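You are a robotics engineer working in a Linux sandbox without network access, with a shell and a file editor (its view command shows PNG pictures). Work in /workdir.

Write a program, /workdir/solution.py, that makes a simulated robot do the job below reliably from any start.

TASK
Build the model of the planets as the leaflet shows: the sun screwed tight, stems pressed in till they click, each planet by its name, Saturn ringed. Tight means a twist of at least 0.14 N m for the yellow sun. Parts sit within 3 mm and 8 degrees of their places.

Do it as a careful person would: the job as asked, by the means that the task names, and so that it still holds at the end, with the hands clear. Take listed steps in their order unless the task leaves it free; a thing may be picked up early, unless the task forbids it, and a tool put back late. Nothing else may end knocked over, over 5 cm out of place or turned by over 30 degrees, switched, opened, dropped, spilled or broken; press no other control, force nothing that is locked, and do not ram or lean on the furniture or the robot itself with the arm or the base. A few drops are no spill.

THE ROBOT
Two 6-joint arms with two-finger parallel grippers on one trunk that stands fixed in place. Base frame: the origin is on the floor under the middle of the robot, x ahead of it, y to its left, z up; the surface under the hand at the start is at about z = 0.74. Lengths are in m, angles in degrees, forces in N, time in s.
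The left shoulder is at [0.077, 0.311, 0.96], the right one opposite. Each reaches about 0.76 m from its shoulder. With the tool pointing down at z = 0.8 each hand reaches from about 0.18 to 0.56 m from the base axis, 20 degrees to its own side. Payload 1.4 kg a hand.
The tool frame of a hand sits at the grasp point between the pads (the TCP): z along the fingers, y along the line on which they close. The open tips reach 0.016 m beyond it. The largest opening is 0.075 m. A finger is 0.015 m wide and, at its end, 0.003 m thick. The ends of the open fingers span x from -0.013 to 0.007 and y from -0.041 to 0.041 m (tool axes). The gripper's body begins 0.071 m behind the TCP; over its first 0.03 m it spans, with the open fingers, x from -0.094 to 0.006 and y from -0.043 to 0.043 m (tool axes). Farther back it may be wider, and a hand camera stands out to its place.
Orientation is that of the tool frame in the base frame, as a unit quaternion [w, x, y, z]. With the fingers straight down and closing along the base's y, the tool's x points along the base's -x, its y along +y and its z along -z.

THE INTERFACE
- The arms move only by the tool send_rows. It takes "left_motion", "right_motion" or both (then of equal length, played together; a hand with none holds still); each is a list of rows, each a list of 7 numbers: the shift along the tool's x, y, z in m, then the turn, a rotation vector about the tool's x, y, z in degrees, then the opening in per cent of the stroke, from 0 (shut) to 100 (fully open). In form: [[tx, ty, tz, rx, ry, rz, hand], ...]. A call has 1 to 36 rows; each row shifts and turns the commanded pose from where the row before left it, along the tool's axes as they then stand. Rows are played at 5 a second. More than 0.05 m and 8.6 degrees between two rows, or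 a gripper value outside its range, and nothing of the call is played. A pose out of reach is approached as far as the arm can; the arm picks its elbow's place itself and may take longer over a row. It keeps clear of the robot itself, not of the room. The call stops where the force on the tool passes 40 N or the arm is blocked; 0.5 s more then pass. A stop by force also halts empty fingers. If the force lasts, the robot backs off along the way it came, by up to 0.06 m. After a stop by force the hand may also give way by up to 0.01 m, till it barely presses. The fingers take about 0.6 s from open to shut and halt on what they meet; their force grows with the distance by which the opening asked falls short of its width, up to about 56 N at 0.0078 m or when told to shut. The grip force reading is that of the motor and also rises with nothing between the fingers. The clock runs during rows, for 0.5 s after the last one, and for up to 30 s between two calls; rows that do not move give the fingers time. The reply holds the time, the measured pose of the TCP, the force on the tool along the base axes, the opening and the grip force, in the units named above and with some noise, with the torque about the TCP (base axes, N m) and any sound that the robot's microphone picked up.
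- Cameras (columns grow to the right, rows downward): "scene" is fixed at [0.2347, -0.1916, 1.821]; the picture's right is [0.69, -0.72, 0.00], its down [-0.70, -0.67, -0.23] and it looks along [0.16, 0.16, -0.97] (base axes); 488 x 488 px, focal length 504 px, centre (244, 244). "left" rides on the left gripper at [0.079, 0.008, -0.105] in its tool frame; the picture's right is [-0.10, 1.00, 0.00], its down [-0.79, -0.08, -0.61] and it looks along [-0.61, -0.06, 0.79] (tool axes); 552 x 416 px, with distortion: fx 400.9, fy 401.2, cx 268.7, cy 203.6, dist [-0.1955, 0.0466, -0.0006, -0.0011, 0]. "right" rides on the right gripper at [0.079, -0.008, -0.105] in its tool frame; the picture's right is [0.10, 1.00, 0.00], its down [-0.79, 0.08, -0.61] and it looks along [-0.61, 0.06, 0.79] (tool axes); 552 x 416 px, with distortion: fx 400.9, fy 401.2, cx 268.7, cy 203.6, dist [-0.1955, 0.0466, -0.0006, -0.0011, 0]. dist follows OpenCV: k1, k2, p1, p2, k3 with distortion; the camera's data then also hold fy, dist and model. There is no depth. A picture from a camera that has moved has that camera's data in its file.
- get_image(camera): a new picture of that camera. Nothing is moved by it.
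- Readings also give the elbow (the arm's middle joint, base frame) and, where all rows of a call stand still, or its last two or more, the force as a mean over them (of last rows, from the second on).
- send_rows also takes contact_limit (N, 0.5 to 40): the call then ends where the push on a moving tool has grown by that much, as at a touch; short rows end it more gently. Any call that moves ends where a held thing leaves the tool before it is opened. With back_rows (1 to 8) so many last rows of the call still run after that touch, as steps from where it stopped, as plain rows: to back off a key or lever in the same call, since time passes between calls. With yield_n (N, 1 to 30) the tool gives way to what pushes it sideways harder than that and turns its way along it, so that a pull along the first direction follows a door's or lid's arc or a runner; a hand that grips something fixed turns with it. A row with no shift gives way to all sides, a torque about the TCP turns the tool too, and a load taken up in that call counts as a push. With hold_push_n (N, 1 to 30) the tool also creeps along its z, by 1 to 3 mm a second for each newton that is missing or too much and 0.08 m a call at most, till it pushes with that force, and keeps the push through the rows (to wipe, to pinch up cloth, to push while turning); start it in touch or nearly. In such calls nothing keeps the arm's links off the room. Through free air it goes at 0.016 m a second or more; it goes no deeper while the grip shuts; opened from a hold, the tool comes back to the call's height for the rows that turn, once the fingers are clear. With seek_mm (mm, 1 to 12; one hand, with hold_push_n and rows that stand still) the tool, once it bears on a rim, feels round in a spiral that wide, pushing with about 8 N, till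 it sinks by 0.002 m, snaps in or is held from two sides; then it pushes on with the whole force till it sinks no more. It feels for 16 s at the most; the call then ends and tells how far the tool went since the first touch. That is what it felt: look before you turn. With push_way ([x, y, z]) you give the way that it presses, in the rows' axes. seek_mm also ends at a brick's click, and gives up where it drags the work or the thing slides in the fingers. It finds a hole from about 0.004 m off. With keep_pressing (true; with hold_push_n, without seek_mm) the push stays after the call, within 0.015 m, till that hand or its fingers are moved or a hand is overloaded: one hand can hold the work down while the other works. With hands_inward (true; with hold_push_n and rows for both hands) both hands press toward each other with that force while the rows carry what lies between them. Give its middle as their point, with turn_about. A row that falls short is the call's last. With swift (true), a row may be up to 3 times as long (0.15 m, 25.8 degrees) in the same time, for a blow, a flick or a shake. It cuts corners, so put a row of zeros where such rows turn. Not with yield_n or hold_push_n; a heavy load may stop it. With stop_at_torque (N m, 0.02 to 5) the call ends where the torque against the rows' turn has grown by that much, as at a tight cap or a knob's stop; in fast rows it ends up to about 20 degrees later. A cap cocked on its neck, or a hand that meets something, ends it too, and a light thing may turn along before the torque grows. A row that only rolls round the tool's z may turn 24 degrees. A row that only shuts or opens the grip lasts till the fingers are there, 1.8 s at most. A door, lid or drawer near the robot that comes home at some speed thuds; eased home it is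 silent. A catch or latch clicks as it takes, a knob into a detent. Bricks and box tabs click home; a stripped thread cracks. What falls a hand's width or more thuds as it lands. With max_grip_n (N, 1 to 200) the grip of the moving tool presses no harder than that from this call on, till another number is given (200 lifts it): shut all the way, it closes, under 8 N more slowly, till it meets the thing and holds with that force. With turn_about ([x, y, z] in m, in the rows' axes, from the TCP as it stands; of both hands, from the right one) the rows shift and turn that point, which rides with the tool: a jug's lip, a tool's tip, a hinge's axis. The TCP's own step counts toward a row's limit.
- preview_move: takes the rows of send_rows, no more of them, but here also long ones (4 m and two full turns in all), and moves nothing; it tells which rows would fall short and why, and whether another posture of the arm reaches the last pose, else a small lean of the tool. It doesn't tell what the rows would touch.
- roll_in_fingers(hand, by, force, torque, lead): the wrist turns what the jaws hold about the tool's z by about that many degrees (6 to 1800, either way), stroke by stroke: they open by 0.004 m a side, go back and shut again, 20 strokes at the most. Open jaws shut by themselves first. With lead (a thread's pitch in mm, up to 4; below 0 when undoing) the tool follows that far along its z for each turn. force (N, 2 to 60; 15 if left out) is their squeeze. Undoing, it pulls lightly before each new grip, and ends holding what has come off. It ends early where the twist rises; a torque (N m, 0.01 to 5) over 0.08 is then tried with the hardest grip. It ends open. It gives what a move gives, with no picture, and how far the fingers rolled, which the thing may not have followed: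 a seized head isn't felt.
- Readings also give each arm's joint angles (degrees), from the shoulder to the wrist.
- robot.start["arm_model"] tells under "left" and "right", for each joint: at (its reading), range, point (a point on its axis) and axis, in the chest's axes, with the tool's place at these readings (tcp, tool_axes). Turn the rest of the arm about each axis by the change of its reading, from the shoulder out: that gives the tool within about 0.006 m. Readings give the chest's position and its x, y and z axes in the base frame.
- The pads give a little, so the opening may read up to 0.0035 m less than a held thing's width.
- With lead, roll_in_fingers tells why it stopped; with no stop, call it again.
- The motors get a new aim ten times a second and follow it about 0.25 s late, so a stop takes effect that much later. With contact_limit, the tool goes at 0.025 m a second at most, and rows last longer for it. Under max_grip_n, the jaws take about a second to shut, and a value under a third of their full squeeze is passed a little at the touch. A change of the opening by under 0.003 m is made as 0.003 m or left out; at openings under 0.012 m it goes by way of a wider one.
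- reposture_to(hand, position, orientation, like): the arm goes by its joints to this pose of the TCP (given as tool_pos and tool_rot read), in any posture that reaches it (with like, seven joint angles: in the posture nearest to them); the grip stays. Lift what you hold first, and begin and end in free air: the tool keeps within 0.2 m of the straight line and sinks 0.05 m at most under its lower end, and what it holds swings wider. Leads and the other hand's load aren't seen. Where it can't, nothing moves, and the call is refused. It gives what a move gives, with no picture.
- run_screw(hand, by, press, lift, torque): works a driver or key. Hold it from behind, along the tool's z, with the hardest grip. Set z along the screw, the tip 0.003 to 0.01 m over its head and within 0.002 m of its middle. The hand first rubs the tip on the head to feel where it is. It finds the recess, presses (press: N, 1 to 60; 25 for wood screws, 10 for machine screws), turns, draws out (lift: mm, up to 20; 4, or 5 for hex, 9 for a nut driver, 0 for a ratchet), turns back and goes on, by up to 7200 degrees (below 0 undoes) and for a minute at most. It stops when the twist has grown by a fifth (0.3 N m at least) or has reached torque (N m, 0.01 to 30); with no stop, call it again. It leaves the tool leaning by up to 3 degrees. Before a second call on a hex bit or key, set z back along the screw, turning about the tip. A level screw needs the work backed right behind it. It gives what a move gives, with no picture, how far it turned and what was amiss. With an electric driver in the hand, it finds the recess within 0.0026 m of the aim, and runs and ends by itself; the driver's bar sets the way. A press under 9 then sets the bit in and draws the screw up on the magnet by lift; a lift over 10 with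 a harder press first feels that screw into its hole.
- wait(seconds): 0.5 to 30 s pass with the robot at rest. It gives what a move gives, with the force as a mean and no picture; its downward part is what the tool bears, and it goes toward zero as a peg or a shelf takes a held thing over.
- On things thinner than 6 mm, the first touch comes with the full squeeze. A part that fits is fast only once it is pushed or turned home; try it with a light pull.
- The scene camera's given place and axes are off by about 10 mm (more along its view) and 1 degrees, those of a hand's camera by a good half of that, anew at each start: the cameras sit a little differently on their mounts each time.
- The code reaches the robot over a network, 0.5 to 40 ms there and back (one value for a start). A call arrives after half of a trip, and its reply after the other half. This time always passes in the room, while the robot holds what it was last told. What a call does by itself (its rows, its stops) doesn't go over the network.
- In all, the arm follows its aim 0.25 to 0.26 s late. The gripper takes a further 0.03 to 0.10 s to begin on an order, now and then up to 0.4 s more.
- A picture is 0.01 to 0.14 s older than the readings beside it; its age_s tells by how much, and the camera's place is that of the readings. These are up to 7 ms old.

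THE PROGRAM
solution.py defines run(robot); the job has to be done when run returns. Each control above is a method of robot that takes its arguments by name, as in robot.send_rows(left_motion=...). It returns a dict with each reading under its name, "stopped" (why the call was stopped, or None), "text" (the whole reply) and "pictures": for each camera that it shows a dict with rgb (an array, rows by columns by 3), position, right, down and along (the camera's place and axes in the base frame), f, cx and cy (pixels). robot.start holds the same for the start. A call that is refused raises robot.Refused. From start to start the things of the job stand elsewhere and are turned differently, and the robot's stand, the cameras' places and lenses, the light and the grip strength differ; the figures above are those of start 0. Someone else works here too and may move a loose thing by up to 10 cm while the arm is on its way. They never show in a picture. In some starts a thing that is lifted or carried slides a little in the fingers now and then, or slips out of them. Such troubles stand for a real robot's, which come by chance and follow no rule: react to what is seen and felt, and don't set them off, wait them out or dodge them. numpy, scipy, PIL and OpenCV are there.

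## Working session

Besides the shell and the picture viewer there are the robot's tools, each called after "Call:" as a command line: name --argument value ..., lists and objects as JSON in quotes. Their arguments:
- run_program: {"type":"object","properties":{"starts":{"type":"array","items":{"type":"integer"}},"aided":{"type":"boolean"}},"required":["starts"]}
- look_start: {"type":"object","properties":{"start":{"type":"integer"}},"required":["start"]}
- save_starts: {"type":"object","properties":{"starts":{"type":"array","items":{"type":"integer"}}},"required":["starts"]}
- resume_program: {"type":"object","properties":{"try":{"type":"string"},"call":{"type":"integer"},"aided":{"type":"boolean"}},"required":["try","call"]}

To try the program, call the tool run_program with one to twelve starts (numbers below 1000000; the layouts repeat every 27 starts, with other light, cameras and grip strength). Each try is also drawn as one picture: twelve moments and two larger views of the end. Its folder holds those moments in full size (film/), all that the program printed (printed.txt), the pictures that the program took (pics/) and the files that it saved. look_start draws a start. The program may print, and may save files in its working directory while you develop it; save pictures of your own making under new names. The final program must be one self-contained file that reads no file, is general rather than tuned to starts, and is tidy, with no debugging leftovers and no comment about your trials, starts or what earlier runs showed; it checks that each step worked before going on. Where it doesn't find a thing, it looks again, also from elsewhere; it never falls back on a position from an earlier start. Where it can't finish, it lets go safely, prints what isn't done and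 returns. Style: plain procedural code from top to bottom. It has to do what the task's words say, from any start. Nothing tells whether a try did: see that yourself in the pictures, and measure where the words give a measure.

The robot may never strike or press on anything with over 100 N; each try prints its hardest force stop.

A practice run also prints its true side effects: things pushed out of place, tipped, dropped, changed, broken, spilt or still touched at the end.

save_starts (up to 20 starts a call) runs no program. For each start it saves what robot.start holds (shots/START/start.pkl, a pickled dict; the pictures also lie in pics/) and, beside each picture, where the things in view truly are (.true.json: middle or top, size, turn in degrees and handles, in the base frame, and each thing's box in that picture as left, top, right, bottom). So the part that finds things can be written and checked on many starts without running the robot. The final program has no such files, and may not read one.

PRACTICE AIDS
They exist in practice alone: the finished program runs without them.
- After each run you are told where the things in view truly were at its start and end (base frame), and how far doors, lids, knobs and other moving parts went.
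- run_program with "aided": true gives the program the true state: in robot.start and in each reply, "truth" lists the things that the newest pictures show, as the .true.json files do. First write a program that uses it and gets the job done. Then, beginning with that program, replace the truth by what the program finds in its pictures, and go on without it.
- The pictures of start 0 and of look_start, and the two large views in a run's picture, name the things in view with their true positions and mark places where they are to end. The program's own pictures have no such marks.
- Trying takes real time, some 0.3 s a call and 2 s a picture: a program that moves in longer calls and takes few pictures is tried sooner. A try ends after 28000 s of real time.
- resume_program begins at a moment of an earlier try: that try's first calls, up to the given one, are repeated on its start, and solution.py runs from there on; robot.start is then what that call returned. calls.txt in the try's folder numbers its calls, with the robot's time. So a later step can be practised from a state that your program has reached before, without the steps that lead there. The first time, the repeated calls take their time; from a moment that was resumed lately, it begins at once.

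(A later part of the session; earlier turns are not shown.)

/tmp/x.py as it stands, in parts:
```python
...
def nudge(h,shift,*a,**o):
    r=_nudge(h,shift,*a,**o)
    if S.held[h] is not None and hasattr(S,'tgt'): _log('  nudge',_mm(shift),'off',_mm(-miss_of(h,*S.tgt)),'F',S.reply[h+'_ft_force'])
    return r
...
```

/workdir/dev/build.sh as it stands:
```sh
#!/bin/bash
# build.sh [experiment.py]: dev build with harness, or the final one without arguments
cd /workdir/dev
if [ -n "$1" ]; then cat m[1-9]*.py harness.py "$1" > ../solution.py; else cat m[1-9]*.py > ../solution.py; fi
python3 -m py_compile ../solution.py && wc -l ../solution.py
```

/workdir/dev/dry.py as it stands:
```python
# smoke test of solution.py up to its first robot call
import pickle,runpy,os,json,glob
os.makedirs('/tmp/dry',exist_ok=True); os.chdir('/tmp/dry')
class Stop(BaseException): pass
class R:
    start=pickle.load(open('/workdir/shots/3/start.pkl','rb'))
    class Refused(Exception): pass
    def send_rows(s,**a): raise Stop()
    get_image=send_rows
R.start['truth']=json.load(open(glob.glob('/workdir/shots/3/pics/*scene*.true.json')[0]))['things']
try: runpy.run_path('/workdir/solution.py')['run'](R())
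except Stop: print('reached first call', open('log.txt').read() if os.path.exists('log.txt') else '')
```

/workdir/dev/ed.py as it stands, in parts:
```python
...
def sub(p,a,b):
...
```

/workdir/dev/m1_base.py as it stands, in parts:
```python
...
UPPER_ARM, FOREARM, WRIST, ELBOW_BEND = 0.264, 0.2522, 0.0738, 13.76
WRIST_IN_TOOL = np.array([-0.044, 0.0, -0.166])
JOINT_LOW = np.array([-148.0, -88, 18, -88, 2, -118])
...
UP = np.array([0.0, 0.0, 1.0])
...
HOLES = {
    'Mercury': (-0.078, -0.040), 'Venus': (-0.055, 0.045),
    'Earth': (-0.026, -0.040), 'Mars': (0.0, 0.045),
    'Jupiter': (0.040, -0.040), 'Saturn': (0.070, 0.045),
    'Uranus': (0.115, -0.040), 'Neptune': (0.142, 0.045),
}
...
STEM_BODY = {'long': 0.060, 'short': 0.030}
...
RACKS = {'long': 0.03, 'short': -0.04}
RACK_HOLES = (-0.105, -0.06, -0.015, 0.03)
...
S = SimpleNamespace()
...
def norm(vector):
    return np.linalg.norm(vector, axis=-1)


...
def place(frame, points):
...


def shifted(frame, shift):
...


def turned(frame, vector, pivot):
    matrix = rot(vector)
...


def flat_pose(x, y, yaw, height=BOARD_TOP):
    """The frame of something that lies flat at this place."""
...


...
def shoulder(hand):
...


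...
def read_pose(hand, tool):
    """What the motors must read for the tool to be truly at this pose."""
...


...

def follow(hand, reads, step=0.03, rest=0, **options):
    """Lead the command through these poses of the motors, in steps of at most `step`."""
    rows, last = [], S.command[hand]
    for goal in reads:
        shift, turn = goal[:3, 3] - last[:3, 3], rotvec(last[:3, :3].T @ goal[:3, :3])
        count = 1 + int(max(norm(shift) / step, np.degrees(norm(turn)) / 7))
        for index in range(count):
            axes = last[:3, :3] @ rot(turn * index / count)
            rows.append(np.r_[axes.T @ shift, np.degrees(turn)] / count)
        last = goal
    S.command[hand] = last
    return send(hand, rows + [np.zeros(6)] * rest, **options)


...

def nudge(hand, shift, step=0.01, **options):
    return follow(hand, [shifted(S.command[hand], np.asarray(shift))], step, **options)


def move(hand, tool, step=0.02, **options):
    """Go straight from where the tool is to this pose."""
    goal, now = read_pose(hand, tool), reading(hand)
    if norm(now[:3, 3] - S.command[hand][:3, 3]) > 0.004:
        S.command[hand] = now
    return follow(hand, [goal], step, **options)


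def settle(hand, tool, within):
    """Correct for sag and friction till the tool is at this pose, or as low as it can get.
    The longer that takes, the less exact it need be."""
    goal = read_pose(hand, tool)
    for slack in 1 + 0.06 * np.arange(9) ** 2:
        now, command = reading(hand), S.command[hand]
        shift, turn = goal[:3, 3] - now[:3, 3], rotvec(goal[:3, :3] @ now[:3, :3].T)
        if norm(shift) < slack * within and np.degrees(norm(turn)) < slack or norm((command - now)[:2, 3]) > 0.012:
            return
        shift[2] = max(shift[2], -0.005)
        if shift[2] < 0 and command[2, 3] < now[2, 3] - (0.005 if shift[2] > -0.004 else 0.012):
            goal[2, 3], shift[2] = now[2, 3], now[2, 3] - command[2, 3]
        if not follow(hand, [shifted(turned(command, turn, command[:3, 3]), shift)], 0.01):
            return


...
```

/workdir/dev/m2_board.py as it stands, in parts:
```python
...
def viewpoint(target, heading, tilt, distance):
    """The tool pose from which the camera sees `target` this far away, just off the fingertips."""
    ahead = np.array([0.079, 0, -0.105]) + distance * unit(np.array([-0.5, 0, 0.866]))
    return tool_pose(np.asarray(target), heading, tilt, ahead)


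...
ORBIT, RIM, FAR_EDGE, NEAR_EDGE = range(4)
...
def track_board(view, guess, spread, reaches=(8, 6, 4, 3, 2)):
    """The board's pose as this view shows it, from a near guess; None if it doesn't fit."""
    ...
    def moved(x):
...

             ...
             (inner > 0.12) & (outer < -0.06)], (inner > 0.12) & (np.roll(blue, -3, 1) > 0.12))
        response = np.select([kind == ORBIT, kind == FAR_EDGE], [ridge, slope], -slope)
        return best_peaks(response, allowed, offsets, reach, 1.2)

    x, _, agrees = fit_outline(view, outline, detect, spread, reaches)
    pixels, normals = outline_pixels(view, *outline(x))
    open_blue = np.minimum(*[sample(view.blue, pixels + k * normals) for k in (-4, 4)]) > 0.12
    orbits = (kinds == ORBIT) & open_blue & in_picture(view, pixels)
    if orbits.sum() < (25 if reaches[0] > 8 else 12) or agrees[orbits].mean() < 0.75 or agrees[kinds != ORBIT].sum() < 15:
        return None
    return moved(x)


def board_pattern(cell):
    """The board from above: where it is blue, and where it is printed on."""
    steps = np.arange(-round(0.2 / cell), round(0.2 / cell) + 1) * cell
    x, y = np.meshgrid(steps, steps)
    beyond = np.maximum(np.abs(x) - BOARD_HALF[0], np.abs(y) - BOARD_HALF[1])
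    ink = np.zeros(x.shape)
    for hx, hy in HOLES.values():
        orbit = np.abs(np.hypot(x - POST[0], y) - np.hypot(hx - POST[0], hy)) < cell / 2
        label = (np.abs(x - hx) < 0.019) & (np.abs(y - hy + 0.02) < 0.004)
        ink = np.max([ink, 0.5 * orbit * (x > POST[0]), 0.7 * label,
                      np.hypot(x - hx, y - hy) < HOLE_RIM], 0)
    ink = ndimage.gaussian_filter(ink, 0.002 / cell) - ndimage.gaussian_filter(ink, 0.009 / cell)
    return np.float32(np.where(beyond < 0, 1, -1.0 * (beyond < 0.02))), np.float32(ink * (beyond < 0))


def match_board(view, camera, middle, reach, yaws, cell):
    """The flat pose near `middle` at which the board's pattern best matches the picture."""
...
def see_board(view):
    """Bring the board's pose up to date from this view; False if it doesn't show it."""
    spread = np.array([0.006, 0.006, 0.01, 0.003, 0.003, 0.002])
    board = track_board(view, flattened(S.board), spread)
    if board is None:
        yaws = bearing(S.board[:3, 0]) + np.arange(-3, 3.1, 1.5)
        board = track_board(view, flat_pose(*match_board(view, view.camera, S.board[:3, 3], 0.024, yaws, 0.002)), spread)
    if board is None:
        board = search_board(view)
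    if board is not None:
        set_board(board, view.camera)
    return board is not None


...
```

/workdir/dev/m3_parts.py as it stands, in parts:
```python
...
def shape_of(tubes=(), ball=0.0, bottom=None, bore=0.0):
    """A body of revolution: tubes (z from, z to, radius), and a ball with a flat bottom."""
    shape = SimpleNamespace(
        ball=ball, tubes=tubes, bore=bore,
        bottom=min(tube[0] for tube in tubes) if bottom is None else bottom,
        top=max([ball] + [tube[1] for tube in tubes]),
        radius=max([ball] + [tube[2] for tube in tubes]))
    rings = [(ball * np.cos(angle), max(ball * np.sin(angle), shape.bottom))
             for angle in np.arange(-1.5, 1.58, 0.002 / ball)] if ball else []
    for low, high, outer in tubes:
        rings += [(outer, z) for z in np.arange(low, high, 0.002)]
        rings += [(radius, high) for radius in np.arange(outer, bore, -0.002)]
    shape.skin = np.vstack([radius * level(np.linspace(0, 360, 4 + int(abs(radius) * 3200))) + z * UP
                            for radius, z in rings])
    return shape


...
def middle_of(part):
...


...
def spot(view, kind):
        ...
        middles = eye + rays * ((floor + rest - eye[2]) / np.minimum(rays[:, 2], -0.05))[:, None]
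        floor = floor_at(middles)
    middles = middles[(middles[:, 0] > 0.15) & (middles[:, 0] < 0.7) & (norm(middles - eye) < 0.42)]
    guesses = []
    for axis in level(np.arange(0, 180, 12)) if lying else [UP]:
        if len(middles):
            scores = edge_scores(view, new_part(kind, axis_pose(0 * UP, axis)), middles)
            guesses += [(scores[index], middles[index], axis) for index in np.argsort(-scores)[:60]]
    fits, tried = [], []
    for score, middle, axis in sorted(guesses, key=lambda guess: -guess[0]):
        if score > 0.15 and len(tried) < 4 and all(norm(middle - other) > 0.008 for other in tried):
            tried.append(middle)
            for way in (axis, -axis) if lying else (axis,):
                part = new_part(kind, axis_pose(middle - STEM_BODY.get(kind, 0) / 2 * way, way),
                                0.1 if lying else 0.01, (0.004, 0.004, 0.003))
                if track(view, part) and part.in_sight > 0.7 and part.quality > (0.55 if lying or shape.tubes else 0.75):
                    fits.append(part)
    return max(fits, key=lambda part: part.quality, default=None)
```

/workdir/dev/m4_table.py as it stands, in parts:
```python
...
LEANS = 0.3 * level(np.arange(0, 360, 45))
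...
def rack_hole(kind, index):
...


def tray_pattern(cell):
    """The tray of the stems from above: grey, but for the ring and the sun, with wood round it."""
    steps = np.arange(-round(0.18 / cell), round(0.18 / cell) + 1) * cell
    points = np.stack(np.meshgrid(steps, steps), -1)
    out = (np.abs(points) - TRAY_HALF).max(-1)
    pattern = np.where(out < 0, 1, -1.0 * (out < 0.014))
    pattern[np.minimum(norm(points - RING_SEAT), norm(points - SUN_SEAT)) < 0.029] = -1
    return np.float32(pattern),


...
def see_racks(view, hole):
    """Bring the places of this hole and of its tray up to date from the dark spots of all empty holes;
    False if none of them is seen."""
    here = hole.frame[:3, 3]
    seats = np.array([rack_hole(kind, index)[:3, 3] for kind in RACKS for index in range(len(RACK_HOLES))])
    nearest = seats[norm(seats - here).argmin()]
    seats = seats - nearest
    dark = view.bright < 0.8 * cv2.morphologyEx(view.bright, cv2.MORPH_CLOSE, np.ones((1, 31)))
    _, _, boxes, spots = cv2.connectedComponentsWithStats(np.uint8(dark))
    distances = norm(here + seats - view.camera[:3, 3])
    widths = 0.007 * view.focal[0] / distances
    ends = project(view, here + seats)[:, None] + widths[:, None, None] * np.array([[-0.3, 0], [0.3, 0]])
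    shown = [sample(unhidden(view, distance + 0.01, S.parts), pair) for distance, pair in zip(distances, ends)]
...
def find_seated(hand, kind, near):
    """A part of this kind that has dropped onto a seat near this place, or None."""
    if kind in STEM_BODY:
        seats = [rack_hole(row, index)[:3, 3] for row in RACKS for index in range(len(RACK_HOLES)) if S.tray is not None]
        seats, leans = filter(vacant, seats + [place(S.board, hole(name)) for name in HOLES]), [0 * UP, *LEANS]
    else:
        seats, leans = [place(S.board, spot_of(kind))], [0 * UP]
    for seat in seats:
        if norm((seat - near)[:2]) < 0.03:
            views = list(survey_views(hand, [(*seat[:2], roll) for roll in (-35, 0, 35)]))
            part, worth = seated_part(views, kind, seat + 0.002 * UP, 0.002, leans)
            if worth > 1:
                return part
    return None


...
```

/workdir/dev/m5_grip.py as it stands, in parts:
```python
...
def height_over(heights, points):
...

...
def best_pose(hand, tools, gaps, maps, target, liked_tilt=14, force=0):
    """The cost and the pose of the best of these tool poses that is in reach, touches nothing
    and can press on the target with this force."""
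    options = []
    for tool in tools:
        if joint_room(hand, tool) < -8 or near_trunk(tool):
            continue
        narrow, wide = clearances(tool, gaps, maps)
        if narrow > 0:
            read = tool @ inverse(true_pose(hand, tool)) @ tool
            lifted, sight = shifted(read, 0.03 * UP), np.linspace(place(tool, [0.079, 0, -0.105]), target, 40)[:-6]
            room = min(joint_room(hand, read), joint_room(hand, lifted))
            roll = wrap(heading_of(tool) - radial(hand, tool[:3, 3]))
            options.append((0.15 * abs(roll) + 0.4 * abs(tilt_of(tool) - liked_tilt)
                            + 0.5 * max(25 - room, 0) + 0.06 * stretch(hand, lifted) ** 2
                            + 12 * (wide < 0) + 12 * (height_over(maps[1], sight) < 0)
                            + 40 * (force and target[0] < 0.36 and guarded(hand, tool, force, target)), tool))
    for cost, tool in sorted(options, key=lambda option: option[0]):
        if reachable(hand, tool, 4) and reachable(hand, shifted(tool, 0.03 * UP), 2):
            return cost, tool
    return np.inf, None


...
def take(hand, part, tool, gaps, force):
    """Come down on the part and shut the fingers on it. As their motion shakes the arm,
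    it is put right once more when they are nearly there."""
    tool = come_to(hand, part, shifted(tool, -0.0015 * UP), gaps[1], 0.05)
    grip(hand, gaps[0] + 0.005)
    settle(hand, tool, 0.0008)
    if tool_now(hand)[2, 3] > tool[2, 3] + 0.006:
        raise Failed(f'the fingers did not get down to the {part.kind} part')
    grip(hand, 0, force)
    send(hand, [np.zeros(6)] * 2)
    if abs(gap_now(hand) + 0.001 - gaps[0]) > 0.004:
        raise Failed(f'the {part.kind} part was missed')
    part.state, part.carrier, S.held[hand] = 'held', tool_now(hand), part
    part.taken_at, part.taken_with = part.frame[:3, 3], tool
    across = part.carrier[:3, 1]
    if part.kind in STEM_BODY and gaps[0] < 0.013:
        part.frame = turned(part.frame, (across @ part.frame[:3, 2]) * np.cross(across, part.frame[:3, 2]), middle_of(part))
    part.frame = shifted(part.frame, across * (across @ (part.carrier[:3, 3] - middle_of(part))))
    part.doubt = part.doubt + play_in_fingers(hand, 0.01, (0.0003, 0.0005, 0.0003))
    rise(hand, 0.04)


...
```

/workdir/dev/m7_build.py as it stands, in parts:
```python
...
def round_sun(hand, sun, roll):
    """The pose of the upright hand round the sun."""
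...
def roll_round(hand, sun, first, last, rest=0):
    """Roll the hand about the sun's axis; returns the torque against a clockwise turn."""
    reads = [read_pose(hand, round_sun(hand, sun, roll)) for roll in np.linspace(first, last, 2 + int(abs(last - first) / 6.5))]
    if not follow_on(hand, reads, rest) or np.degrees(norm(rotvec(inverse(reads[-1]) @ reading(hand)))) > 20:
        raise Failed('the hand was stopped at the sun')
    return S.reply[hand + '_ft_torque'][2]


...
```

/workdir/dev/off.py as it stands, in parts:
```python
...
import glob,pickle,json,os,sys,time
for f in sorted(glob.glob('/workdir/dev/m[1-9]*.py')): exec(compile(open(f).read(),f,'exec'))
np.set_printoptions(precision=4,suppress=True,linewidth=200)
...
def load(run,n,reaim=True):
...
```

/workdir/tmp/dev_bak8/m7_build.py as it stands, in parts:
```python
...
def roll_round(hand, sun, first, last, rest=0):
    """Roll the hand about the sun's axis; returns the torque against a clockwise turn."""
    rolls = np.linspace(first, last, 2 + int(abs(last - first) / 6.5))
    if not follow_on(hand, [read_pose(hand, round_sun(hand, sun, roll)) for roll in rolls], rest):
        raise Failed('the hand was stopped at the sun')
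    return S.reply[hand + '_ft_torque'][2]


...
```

```bash
cd /workdir; cat > /tmp/fin.py <<'E'
import pickle,sys,glob,numpy as np
for run in sorted(glob.glob('/workdir/runs/04[39]_*')+glob.glob('/workdir/runs/05[026]_*')):
    fs=sorted(glob.glob(run+'/v*.pkl'))[-8:]
    best={}
    for f in fs:
        d=pickle.load(open(f,'rb'))
        for t in d['truth'] or []:
            if isinstance(t,dict) and 'centre' in t and any(k in t['name'] for k in ('planet','ring','sun')) and 'tray' not in t['name']:
                best[t['name']]=(t['centre'][2],t['tilt'])
    print(run[14:],' '.join(f"{k[:3]}{v[0]*1000:.0f}/{v[1]}" for k,v in sorted(best.items())))
E
python3 /tmp/fin.py
```

```text
043_start113 bei762/0 blu757/0 cre757/0 gre754/0 ora766/0 pla770/0 pla755/0 pur759/0 red755/0 tea760/0
043_start118 bei838/0 blu757/0 cre833/0 gre754/0 ora766/0 pla770/0 pla842/1 pur835/0 red831/0 tea760/0
043_start120 bei762/0 blu757/0 cre757/0 gre754/0 ora766/0 pla770/0 pla755/0 pur759/0 red755/0 tea760/0
043_start124 bei838/0 blu803/0 cre833/0 gre800/0 ora812/0 pla770/0 pla838/0 pur835/0 red831/0 tea806/0
043_start128 bei838/0 blu803/0 cre833/0 gre800/0 ora812/0 pla770/0 pla838/0 pur835/0 red831/0 tea806/0
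043_start134 bei838/0 blu803/0 cre833/0 gre800/0 ora812/0 pla770/0 pla838/0 pur835/0 red831/0 tea806/0
049_start163 bei838/0 blu803/0 cre833/0 gre800/0 ora812/0 pla770/0 pla838/0 pur835/0 red831/0 tea806/0
049_start165 bei838/0 blu803/0 cre833/0 gre800/0 ora812/0 pla770/0 pla838/0 pur835/0 red831/0 tea806/0
049_start168 bei838/0 blu803/0 cre833/0 gre800/0 ora812/0 pla770/0 pla838/0 pur835/0 red831/0 tea806/0
049_start169 bei838/0 blu803/0 cre833/0 gre800/0 ora812/0 pla770/0 pla838/0 pur835/0 red831/0 tea806/0
049_start170 bei838/0 blu803/0 cre833/0 gre800/0 ora812/0 pla770/0 pla838/0 pur835/0 red831/0 tea806/0
049_start171 bei838/0 blu803/0 cre833/0 gre800/0 ora812/0 pla770/0 pla838/0 pur835/0 red831/0 tea806/0
050_start173 bei838/0 blu803/0 cre833/0 gre800/0 ora812/0 pla770/0 pla838/0 pur835/0 red831/0 tea806/0
050_start175 bei838/0 blu803/0 cre833/0 gre800/0 ora812/0 pla770/0 pla838/0 pur835/0 red831/0 tea806/0
050_start176 bei838/0 blu803/0 cre833/0 gre800/0 ora812/0 pla770/0 pla838/0 pur835/0 red831/0 tea806/0
050_start177 bei838/0 blu803/0 cre833/0 gre800/0 ora812/0 pla770/0 pla838/0 pur835/0 red831/0 tea806/0
050_start179 bei762/0 blu757/0 ora766/0 pla770/0 pla755/0 pur759/0 tea760/0 yel771/0
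050_start180 bei838/0 blu803/0 cre833/0 gre800/0 ora812/0 pla770/0 pla838/0 pur835/0 red831/0 tea806/0
052_start175 bei762/0 blu757/0 cre757/0 gre754/0 ora766/0 pla776/2 pla755/0 pur759/0 red755/0 tea760/0
052_start177 bei838/0 blu803/0 cre833/0 gre800/0 ora812/0 pla770/0 pla838/0 pur835/0 red831/0 tea806/0
052_start179 bei838/0 blu803/0 cre833/0 gre800/0 ora812/0 pla770/0 pla838/0 pur835/0 red831/0 tea806/0
052_start181 bei838/0 blu803/0 cre833/0 gre800/0 ora812/0 pla770/0 pla838/0 pur835/0 red831/0 tea806/0
052_start183 bei838/0 blu803/0 cre833/0 gre800/0 ora812/0 pla770/0 pla838/0 pur835/0 red831/0 tea806/0
052_start184 bei838/0 blu803/0 cre833/0 gre800/0 ora812/0 pla770/0 pla838/0 pur835/0 red831/0 tea806/0
056_start186 bei838/0 blu803/0 cre833/0 gre800/0 ora812/0 pla770/0 pla838/0 pur835/0 red831/0 tea806/0
056_start194 bei838/0 blu803/0 cre833/0 gre800/0 ora812/0 pla770/0 pla838/0 pur835/0 red831/0 tea806/0
056_start201 bei838/0 blu803/0 cre833/0 gre800/0 ora812/0 pla770/0 pla838/0 pur835/0 red831/0 tea806/0
056_start205 bei838/0 blu803/0 cre833/0 gre800/0 ora812/0 pla770/0 pla838/0 pur835/0 red831/0 tea806/0
056_start208 bei838/0 blu803/0 cre833/0 gre800/0 ora812/0 pla770/0 pla838/0 pur835/0 red831/0 tea806/0
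056_start215 bei838/0 blu803/0 cre833/0 gre800/0 ora812/0 pla770/0 pla838/0 pur835/0 red831/0 tea806/0
```

```bash
cd /workdir/dev; cat m[1-9]*.py > /tmp/all.py; cat > /tmp/un.py <<'E'
import ast,re,collections
src=open('/tmp/all.py').read(); tree=ast.parse(src)
names=collections.Counter(n.id for n in ast.walk(tree) if isinstance(n,ast.Name) and isinstance(n.ctx,ast.Load))
for n in tree.body:
    if isinstance(n,ast.FunctionDef):
        if not names[n.name]: print('unused func',n.name)
        loads={m.id for m in ast.walk(n) if isinstance(m,ast.Name) and isinstance(m.ctx,ast.Load)}
        for a in n.args.args:
            if a.arg not in loads: print('unused arg',n.name,a.arg)
        for m in ast.walk(n):
            if isinstance(m,ast.Name) and isinstance(m.ctx,ast.Store) and m.id not in loads and m.id!='_': print('unused local',n.name,m.id)
    if isinstance(n,ast.Assign):
        for t in n.targets:
            for m in ast.walk(t):
                if isinstance(m,ast.Name) and not names[m.id]: print('unused const',m.id)
at=collections.Counter((n.attr,type(n.ctx).__name__) for n in ast.walk(tree) if isinstance(n,ast.Attribute))
for (a,c) in at:
    if c=='Store' and not at[(a,'Load')]: print('unused attr',a)
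funcs={n.name for n in tree.body if isinstance(n,ast.FunctionDef)}
for n in tree.body:
    if isinstance(n,ast.FunctionDef):
        sh={m.id for m in ast.walk(n) if isinstance(m,ast.Name) and isinstance(m.ctx,ast.Store) and m.id in funcs}|{a.arg for a in n.args.args if a.arg in funcs}
        if sh: print('shadow',n.name,sh)
# default args never overridden
calls=collections.defaultdict(list)
for n in ast.walk(tree):
    if isinstance(n,ast.Call) and isinstance(n.func,ast.Name): calls[n.func.id].append(n)
for n in tree.body:
    if isinstance(n,ast.FunctionDef):
        args=[a.arg for a in n.args.args]; k=len(n.args.defaults)
        for i,a in list(enumerate(args))[len(args)-k:] if k else []:
            if not any(len(c.args)>i or any(isinstance(x,ast.Starred) for x in c.args) or any(kw.arg==a for kw in c.keywords) for c in calls[n.name]): print('default never overridden',n.name,a)
        if n.args.kwarg: print('kwargs',n.name,{kw.arg for c in calls[n.name] for kw in c.keywords})
for i,l in enumerate(src.splitlines()):
    if len(l)>120: print(i+1,len(l),l.strip()[:60])
E
python3 /tmp/un.py
```

```text
unused func run
shadow solve {'steps'}
shadow match_patterns {'steps'}
shadow board_lines {'steps'}
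shadow board_pattern {'beyond', 'steps'}
shadow pin {'spot'}
shadow contours {'steps'}
shadow seen_contours {'steps'}
shadow tray_pattern {'steps'}
shadow read_rack {'hole'}
shadow hole_is_empty {'hole'}
shadow see_racks {'hole'}
shadow best_pose {'sight'}
shadow push {'steps'}
shadow plan_drag {'steps'}
shadow clear_spots {'spot'}
shadow put_down {'spot'}
shadow put_in_rack {'hole'}
shadow stand_up {'hole'}
shadow leave {'spot'}
kwargs send {None, 'max_grip_n'}
kwargs follow {None, 'rest'}
kwargs nudge set()
kwargs move set()
kwargs changed {'doubt', 'quality', 'in_sight', 'frame'}
612 122 if orbits.sum() < (25 if reaches[0] > 8 else 12) or agrees[o
685 121 board = track_board(view, flat_pose(*match_board(view, view.
1132 121 if track(view, part) and part.in_sight > 0.7 and part.qualit
1393 121 seats = [rack_hole(row, index)[:3, 3] for row in RACKS for i
1651 124 part.frame = turned(part.frame, (across @ part.frame[:3, 2])
2266 128 reads = [read_pose(hand, round_sun(hand, sun, roll)) for rol
```

```bash
cd /workdir/dev; cat harness.py xlib.py xlog.py xfull.py | cut -c1-220
```

```text
import pickle as _pk, time as _tm
np.set_printoptions(precision=4, suppress=True, linewidth=200)
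_look = look
_N = [0]
def look(hand):
    import sys
    v = _look(hand); _N[0] += 1; v.n = _N[0]
    f = sys._getframe(1); who = []
    while f and len(who) < 3 and f.f_code.co_name != 'run': who.append(f.f_code.co_name); f = f.f_back
    v.who = '<'.join(who)
    d = {k: x for k, x in vars(v).items() if k not in ('rgb', 'bright', 'blue', 'root', 'grain', 'tints')}
    d['rgb8'] = _RAW[0]; d['board'] = S.board; d['t'] = S.reply['t']; d['truth'] = _RAW[1]; d['call'] = _CALLS[0]
    d['extra'] = {k: getattr(S, k) for k in ('parts', 'held', 'placed', 'tray', 'cast', 'errors', 'mount') if hasattr(S, k)}
    _pk.dump(d, open(f'v{v.n:03d}.pkl', 'wb'))
    return v
class _Abort(Exception): pass
_CAP = [2800, 8]; _RAW = [None, None]; _CALLS = [0]
class _Rob:
    def __init__(s, r): s.r = r; s.start = r.start; s.Refused = r.Refused
    def __getattr__(s, k):
        f = getattr(s.r, k)
        def g(**a):
            if S.reply['t'] > _CAP[0] or S.setbacks > _CAP[1]: raise _Abort()
            o = f(**a); _CALLS[0] += 1
            if k == 'get_image': _RAW[0] = o['pictures'][a['camera']]['rgb']
            _RAW[1] = o.get('truth', _RAW[1])
            return o
        return g
def checkpoint(name):
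    d = {k: x for k, x in vars(S).items() if k not in ('robot',)}
    d['views'] = []; d['sightings'] = []; d['fingertips'] = {}; d['reply'] = {k: x for k, x in S.reply.items() if k != 'pictures'}; d['heard'] = ''
    _pk.dump((d, _CALLS[0], _N[0]), open(f'ck_{name}.pkl', 'wb')); print('checkpoint', name, 'call', _CALLS[0], 't', S.reply['t'], file=_LF)
def restore(robot, path):
    d, c, n = _pk.load(open(path, 'rb')); vars(S).update(d); S.robot = robot; _CALLS[0] = c; _N[0] = n

def _mm(v): return str((np.asarray(v) * 1e3).round(1)).replace('  ', ' ')
_LF = open('log.txt', 'w', buffering=1)
def _log(*a): print(f"[{S.reply['t']:.0f} c{_CALLS[0]}]", *a, file=_LF)
_track = track
def track(view, part):
    import sys
    f0 = part.frame; r = _track(view, part)
    if sys._getframe(1).f_code.co_name not in ('spot', 'racked_stem', 'hole_is_empty', '<listcomp>'):
        d = view.tool[:3, :3].T @ (part.frame[:3, 3] - f0[:3, 3])
        _log(f"v{view.n} {part.kind}/{part.state} {'ok' if r else 'FAIL'} q{part.quality:.2f} s{part.in_sight:.2f} at{_mm(part.frame[:3, 3])} d{_mm(d)} lean{lean_of(part.frame):.1f} intool{_mm(place(inverse(view.tool), p
    return r
_send = send
def send(hand, rows, **o):
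    r = _send(hand, rows, **o)
    if not r or set(o) - {'contact_limit'} or 'ound' in S.reply['text'][-300:]:
        R = S.reply; t = R['text']
        _log(hand[0], {k: v for k, v in o.items() if k != 'push_way'}, 'stop:', R['stopped'], 'F', R[hand + '_ft_force'], 'gap', R[hand + '_finger_gap'], 'tool', _mm(tool_now(hand)[:3, 3]), f"tilt{tilt_of(tool_now(hand))
    return r
_travel = travel
def travel(hand, tool, *a):
    import sys
    _travel(hand, tool, *a)
    if sys._getframe(1).f_code.co_name not in ('views_of', 'park'): _log('travel', hand[0], _mm(tool[:3, 3]), f"head{heading_of(tool):.0f} tilt{tilt_of(tool):.0f} room{joint_room(hand, reading(hand)):.0f}")
def inventory():
    _log('board', _mm(S.board[:3, 3]), round(bearing(S.board[:3, 0]), 1), 'parts', ' '.join(f"{p.kind}{(middle_of(p) * 1e3).round().astype(int)}" for p in S.parts))
_watch = watch
def watch(hand):
    p = carry(hand); f0 = p.frame; Q = []
    global refit
    _r = refit
    def refit(v, q, d):
        f = _r(v, q, d); Q.append(f"{q.quality:.2f}{'' if f else '!'}"); return f
    try: v = _watch(hand)
    finally: refit = _r
    _log(f"v{v.n} {p.kind}/held q{'/'.join(Q)} s{p.in_sight:.2f} d{_mm(v.tool[:3, :3].T @ (p.frame[:3, 3] - f0[:3, 3]))} lean{lean_of(p.frame):.1f} intool{_mm(place(inverse(v.tool), p.frame[:3, 3]))} gap{gap_now(hand)}")
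    return v
def st(tag,hand,target,h):
    p=carry(hand); R=S.reply; tip=place(p.frame,p.shape.bottom*UP)
    _log(tag,'off',_mm(tip-target.frame[:3,3]-(h+p.shape.bottom)*UP),f'lean{lean_of(p.frame):.1f}','F',R[hand+'_ft_force'],'T',R[hand+'_ft_torque'],'lead',(posture(hand,S.command[hand])[0]-posture(hand,reading(hand))[0])
_see_racks=see_racks
def see_racks(v,h):
    f0=h.frame; r=_see_racks(v,h); _log(f"v{v.n} racks",r,_mm(h.frame[:3,3]),'d',_mm(h.frame[:3,3]-f0[:3,3])); return r
_drag_post=drag_post
def drag_post(k):
    p=place(S.board,POST); y=bearing(S.board[:3,0]); m=list(trailing(k))[-1]; _drag_post(k)
    _log('DRAG',_mm(k[:2]),'got',_mm((place(S.board,POST)-p)[:2]),'turn plan',round(bearing(m[:3,0]),1),'got',round(wrap(bearing(S.board[:3,0])-y),1),'awk',round(float(awkwardness(place(S.board,POST)[:2],np.array(bearing
_nudge=nudge
def nudge(h,shift,*a,**o):
    r=_nudge(h,shift,*a,**o)
    if S.held[h] is not None and hasattr(S,'tgt'): _log('  nudge',_mm(shift),'off',_mm(-miss_of(h,*S.tgt)),'F',S.reply[h+'_ft_force'])
    return r
_insert=insert
def insert(hand,target,rim,depth):
    S.tgt=target,rim; t0=S.reply['t']; _insert(hand,target,rim,depth); _log('IN',S.held[hand].kind,round(S.reply['t']-t0))
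_push=push
def push(h,b,f,sway=0):
    r=_push(h,b,f,sway); st(f'push{f}/{sway}',h,S.tgt[0],S.tgt[1]-S.held[h].shape.bottom); return r
_has_sunk=has_sunk
def has_sunk(h,t,r,d,o):
    x=_has_sunk(h,t,r,d,o); _log('sunk?',x,_mm(-miss_of(h,t,r)),'est',_mm(middle_of(carry(h))),'true',_true(carry(h))); return x
def _true(p):
    c=[t for t in (_RAW[1] or []) if isinstance(t,dict) and 'centre' in t]
    t=min(c,key=lambda t:norm(np.array(t['centre'])-middle_of(p)),default=None)
    return t and (t['name'],t['centre'],t['tilt'])
_persist=persist
def persist(step,*a):
    def traced(*a):
        try: return step(*a)
        except ValueError:
            import traceback; _log('FAILED valueerror',traceback.format_exc()); raise
    t0=S.reply['t']; r=_persist(step if step is take_stock else traced,*a); n=step.__name__+''.join('_'+x for x in a[:1])
    _log('DONE' if r else 'GAVE UP',n,round(S.reply['t']-t0),'s, wall',round(_tm.time()-_T0)); checkpoint(n); return r
_T0=_tm.time()
_take_stock=take_stock
def take_stock():
    _take_stock(); inventory()
_turn_sun=turn_sun
def turn_sun(hand,sun,*a):
    r=_turn_sun(hand,sun,*a); _log('turn',a[:3],round(r[0]),np.round(r[1],2),'h',round(sun.spot[2]*1e3,1),'yaw',round(bearing(S.board[:3,0]),1)); return r
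_seat_part=seat_part
def seat_part(h,t,r,d,p):
    S.tgt=t,r
    try: _seat_part(h,t,r,d,p)
    finally: _log('SEAT',S.held[h].kind,_mm(-miss_of(h,t,r)),_true(carry(h)))
_shows=shows
def shows(v,p):
    r=_shows(v,p); _log('shows',p.kind,v.n,r); return r
_Failed=Failed
class Failed(_Failed):
    def __init__(s,m):
        import traceback
        super().__init__(m); _log('FAILED',m,'<'.join(f.name for f in traceback.extract_stack()[-2:-7:-1]))
_run0=run
def _run(r):
    try: _run0(r)
    except _Abort: print('ABORT')
def run(robot): _run(_Rob(robot))
def go_on(robot,path,fix=None):
    global begin,persist
    def begin(r):
        restore(r,path); S.fingertips={h:None for h in HANDS}
        if fix: fix()
    p=persist
    def persist(step,*a):
        if step.__name__ not in ('take_stock','bring_board_near'): return p(step,*a)
        return True
    _run(_Rob(robot))
_take=take
def take(hand,part,tool,gaps,force):
    _take(hand,part,tool,gaps,force); _log('TOOK',part.kind,hand,f'tilt{tilt_of(tool):.0f} room{joint_room(hand,tool):.0f}')
```

```bash
cd /workdir/dev; cat ed.py; cat > /tmp/e1.py <<'E'
import re,glob
exec(open('/workdir/dev/ed.py').read())
D='/workdir/dev/'
for f in glob.glob(D+'m[1-9]*.py'):
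    s=open(f).read()
    s=re.sub(r'(?<![\w.])steps\(\)','leaflet()',s)
    s=re.sub(r'(?<![\w.])spot\(view, kind\)','loose_part(view, kind)',s)
    s=re.sub(r'(?<![\w.])hole\((name|kind)\)',r'hole_of(\1)',s)
    open(f,'w').write(s)
p=D+'m1_base.py'
sub(p,"def follow(hand, reads, step=0.03, rest=0, **options):","def follow(hand, reads, step=0.03, rest=0):")
sub(p,"rows + [np.zeros(6)] * rest, **options)","rows + [np.zeros(6)] * rest)")
sub(p,"""def nudge(hand, shift, step=0.01, **options):
    return follow(hand, [shifted(S.command[hand], np.asarray(shift))], step, **options)""","""def nudge(hand, shift, step=0.01):
    return follow(hand, [shifted(S.command[hand], np.asarray(shift))], step)""")
sub(p,"def move(hand, tool, step=0.02, **options):","def move(hand, tool, step):")
sub(p,"follow(hand, [goal], step, **options)","follow(hand, [goal], step)")
sub(p,'''    The longer that takes, the less exact it need be."""
    goal = read_pose(hand, tool)
''','''    The longer that takes, the less exact it need be. Far out, the arm is softer."""
    goal, softness = read_pose(hand, tool), max(norm((tool[:3, 3] - shoulder(hand))[:2]) / 0.46, 1) ** 2
''')
sub(p,"now[2, 3] - (0.005 if shift[2] > -0.004 else 0.012):","now[2, 3] - softness * (0.005 if shift[2] > -0.004 else 0.012):")
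p=D+'m2_board.py'
sub(p,"""    if orbits.sum() < (25 if reaches[0] > 8 else 12) or agrees[orbits].mean() < 0.75 or agrees[kinds != ORBIT].sum() < 15:
        return None
    return moved(x)""","""    enough = orbits.sum() >= (25 if reaches[0] > 8 else 12) and agrees[kinds != ORBIT].sum() >= 15
    return moved(x) if enough and agrees[orbits].mean() >= 0.75 else None""")
sub(p,"    beyond = np.maximum(np.abs(x)","    out = np.maximum(np.abs(x)")
sub(p,"np.where(beyond < 0, 1, -1.0 * (beyond < 0.02))), np.float32(ink * (beyond < 0))","np.where(out < 0, 1, -1.0 * (out < 0.02))), np.float32(ink * (out < 0))")
sub(p,"""        board = track_board(view, flat_pose(*match_board(view, view.camera, S.board[:3, 3], 0.024, yaws, 0.002)), spread)""",
"""        near = match_board(view, view.camera, S.board[:3, 3], 0.024, yaws, 0.002)
        board = track_board(view, flat_pose(*near), spread)""")
p=D+'m3_parts.py'
sub(p,"and a ball with a flat bottom.","and a ball down to the mouth of its bore.")
sub(p,"""    fits, tried = [], []
""","""    fits, tried, least = [], [], 0.55 if shape.tubes else 0.75
""")
sub(p,"part.quality > (0.55 if lying or shape.tubes else 0.75):","part.quality > least:")
p=D+'m4_table.py'
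sub(p,"""        seats = [rack_hole(row, index)[:3, 3] for row in RACKS for index in range(len(RACK_HOLES)) if S.tray is not None]
        seats, leans = filter(vacant, seats + [place(S.board, hole_of(name)) for name in HOLES]), [0 * UP, *LEANS]""",
"""        seats = rack_seats() + [place(S.board, hole_of(name)) for name in HOLES]
        seats, leans = filter(vacant, seats), [0 * UP, *LEANS]""")
sub(p,"    seats = np.array([rack_hole(kind, index)[:3, 3] for kind in RACKS for index in range(len(RACK_HOLES))])","    seats = np.array(rack_seats())")
sub(p,"def tray_pattern(cell):","""def rack_seats():
    return [rack_hole(kind, index)[:3, 3] for kind in RACKS if S.tray is not None for index in range(len(RACK_HOLES))]


def tray_pattern(cell):""")
p=D+'m5_grip.py'
sub(p,"""            lifted, sight = shifted(read, 0.03 * UP), np.linspace(place(tool, [0.079, 0, -0.105]), target, 40)[:-6]""",
"""            lifted, sightline = shifted(read, 0.03 * UP), np.linspace(place(tool, LENS), target, 40)[:-6]""")
sub(p,"height_over(maps[1], sight) < 0","height_over(maps[1], sightline) < 0")
sub(p,"""    across = part.carrier[:3, 1]
    if part.kind in STEM_BODY and gaps[0] < 0.013:
        part.frame = turned(part.frame, (across @ part.frame[:3, 2]) * np.cross(across, part.frame[:3, 2]), middle_of(part))""",
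"""    across, axis = part.carrier[:3, 1], part.frame[:3, 2]
    if part.kind in STEM_BODY and gaps[0] < 0.013:
        part.frame = turned(part.frame, (across @ axis) * np.cross(across, axis), middle_of(part))""")
sub(D+'m2_board.py',"ahead = np.array([0.079, 0, -0.105]) + distance","ahead = LENS + distance")
sub(D+'m1_base.py',"WRIST_IN_TOOL = np.array([-0.044, 0.0, -0.166])","WRIST_IN_TOOL, LENS = np.array([-0.044, 0.0, -0.166]), np.array([0.079, 0.0, -0.105])")
p=D+'m7_build.py'
sub(p,"""    reads = [read_pose(hand, round_sun(hand, sun, roll)) for roll in np.linspace(first, last, 2 + int(abs(last - first) / 6.5))]""",
"""    rolls = np.linspace(first, last, 2 + int(abs(last - first) / 6.5))
    reads = [read_pose(hand, round_sun(hand, sun, roll)) for roll in rolls]""")
sub(D+'xlib.py',"('spot', 'racked_stem'","('loose_part', 'racked_stem'")
E
python3 /tmp/e1.py; grep -n "move(hand" m*.py | grep -v "0\.00[48]"; cat m[1-9]*.py > /tmp/all.py; python3 /tmp/un.py; grep -n -E "\b(hole|spot|steps)\(" xlib.py xlog.py xfull.py xdrop.py dry.py off.py harness.py ov.py | cut -c1-160; cat xlib.py xlog.py xfull.py > /tmp/x.py; ./build.sh /tmp/x.py; time python3 dry.py 2>&1 | tail -8
```

```text
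import os; os.chdir('/workdir/dev')
def sub(p,a,b):
    s=open(p).read(); assert s.count(a)==1,(p,a,s.count(a)); open(p,'w').write(s.replace(a,b))
def between(p,a,b,new):
    s=open(p).read(); i=s.index(a); j=s.index(b,i); open(p,'w').write(s[:i]+new+s[j:])
m1_base.py:322:def move(hand, tool, step):
unused func run
kwargs send {'max_grip_n'}
kwargs changed {'in_sight', 'frame', 'quality', 'doubt'}
2658 ../solution.py
reached first call Traceback (most recent call last):
  File "/tmp/e1.py", line 67, in <module>
    sub(D+'xlib.py',"('spot', 'racked_stem'","('loose_part', 'racked_stem'")
    ~~~^^^^^^^^^^^^^^^^^^^^^^^^^^^^^^^^^^^^^^^^^^^^^^^^^^^^^^^^^^^^^^^^^^^^^
  File "<string>", line 3, in sub
AssertionError: ('/workdir/dev/xlib.py', "('spot', 'racked_stem'", 0)

real	0m1.197s
user	0m0.726s
sys	0m0.142s
```

```bash
cd /workdir/dev; sed -i "s/('spot', 'racked_stem'/('loose_part', 'racked_stem'/" harness.py; cat xlib.py xlog.py xfull.py > /tmp/x.py; ./build.sh /tmp/x.py; python3 dry.py; cat > /tmp/und.py <<'E'
import ast,builtins,symtable
src=open('/tmp/all.py').read()
top=symtable.symtable(src,'x','exec'); g={s.get_name() for s in top.get_symbols() if s.is_assigned() or s.is_imported() or s.is_namespace()}
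def walk(t):
    for s in t.get_symbols():
        if s.is_global() and s.is_referenced() and s.get_name() not in g and not hasattr(builtins,s.get_name()): print('undefined',t.get_name(),s.get_name())
    for c in t.get_children(): walk(c)
walk(top)
E
python3 /tmp/und.py; cp /tmp/und.py /tmp/un.py /workdir/dev/ ; diff <(cat ../tmp/dev_bak10/m[1-9]*.py) /tmp/all.py | grep '^>' | cut -c1-150
```

```text
2658 ../solution.py
reached first call 
> WRIST_IN_TOOL, LENS = np.array([-0.044, 0.0, -0.166]), np.array([0.079, 0.0, -0.105])
> def follow(hand, reads, step=0.03, rest=0):
>     return send(hand, rows + [np.zeros(6)] * rest)
> def nudge(hand, shift, step=0.01):
>     return follow(hand, [shifted(S.command[hand], np.asarray(shift))], step)
> def move(hand, tool, step):
>     return follow(hand, [goal], step)
>     The longer that takes, the less exact it need be. Far out, the arm is softer."""
>     goal, softness = read_pose(hand, tool), max(norm((tool[:3, 3] - shoulder(hand))[:2]) / 0.46, 1) ** 2
>         if shift[2] < 0 and command[2, 3] < now[2, 3] - softness * (0.005 if shift[2] > -0.004 else 0.012):
>     ahead = LENS + distance * unit(np.array([-0.5, 0, 0.866]))
> def hole_of(name):
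>     return hole_of(kind) + (STEM_BODY['long' if kind in ROWS['long'] else 'short'] + BALLS[kind][1]) * UP
>         radius = norm(hole_of(name) - POST)
>         y = y[(np.abs(y - 0.0255) > 0.006) & (y > -0.053) & (np.abs(y - hole_of(name)[1]) > 0.008)]
>             parts.append((hole_of(name) + HOLE_RIM * level(angles), level(angles + 90), RIM))
>     enough = orbits.sum() >= (25 if reaches[0] > 8 else 12) and agrees[kinds != ORBIT].sum() >= 15
>     return moved(x) if enough and agrees[orbits].mean() >= 0.75 else None
>     out = np.maximum(np.abs(x) - BOARD_HALF[0], np.abs(y) - BOARD_HALF[1])
>     return np.float32(np.where(out < 0, 1, -1.0 * (out < 0.02))), np.float32(ink * (out < 0))
>         near = match_board(view, view.camera, S.board[:3, 3], 0.024, yaws, 0.002)
>         board = track_board(view, flat_pose(*near), spread)
>     """A body of revolution: tubes (z from, z to, radius), and a ball down to the mouth of its bore."""
> def loose_part(view, kind):
>     fits, tried, least = [], [], 0.55 if shape.tubes else 0.75
>                 if track(view, part) and part.in_sight > 0.7 and part.quality > least:
> def rack_seats():
>     return [rack_hole(kind, index)[:3, 3] for kind in RACKS if S.tray is not None for index in range(len(RACK_HOLES))]
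> 
> 
>     seats = np.array(rack_seats())
>     part = max(filter(None, (loose_part(view, kind) for view in views)), key=lambda part: part.quality, default=None)
>         seats = rack_seats() + [place(S.board, hole_of(name)) for name in HOLES]
>         seats, leans = filter(vacant, seats), [0 * UP, *LEANS]
>             lifted, sightline = shifted(read, 0.03 * UP), np.linspace(place(tool, LENS), target, 40)[:-6]
>                             + 12 * (wide < 0) + 12 * (height_over(maps[1], sightline) < 0)
>     across, axis = part.carrier[:3, 1], part.frame[:3, 2]
>         part.frame = turned(part.frame, (across @ axis) * np.cross(across, axis), middle_of(part))
>     target = pin(new_part('hole', np.eye(4)), hole_of(name))
>     leave(hand, name + ' stem', hole_of(name))
>     rolls = np.linspace(first, last, 2 + int(abs(last - first) / 6.5))
>     reads = [read_pose(hand, round_sun(hand, sun, roll)) for roll in rolls]
> def leaflet():
>     return [name for name, *_ in leaflet() if name not in S.placed]
>             for name, base, *step in leaflet():
```

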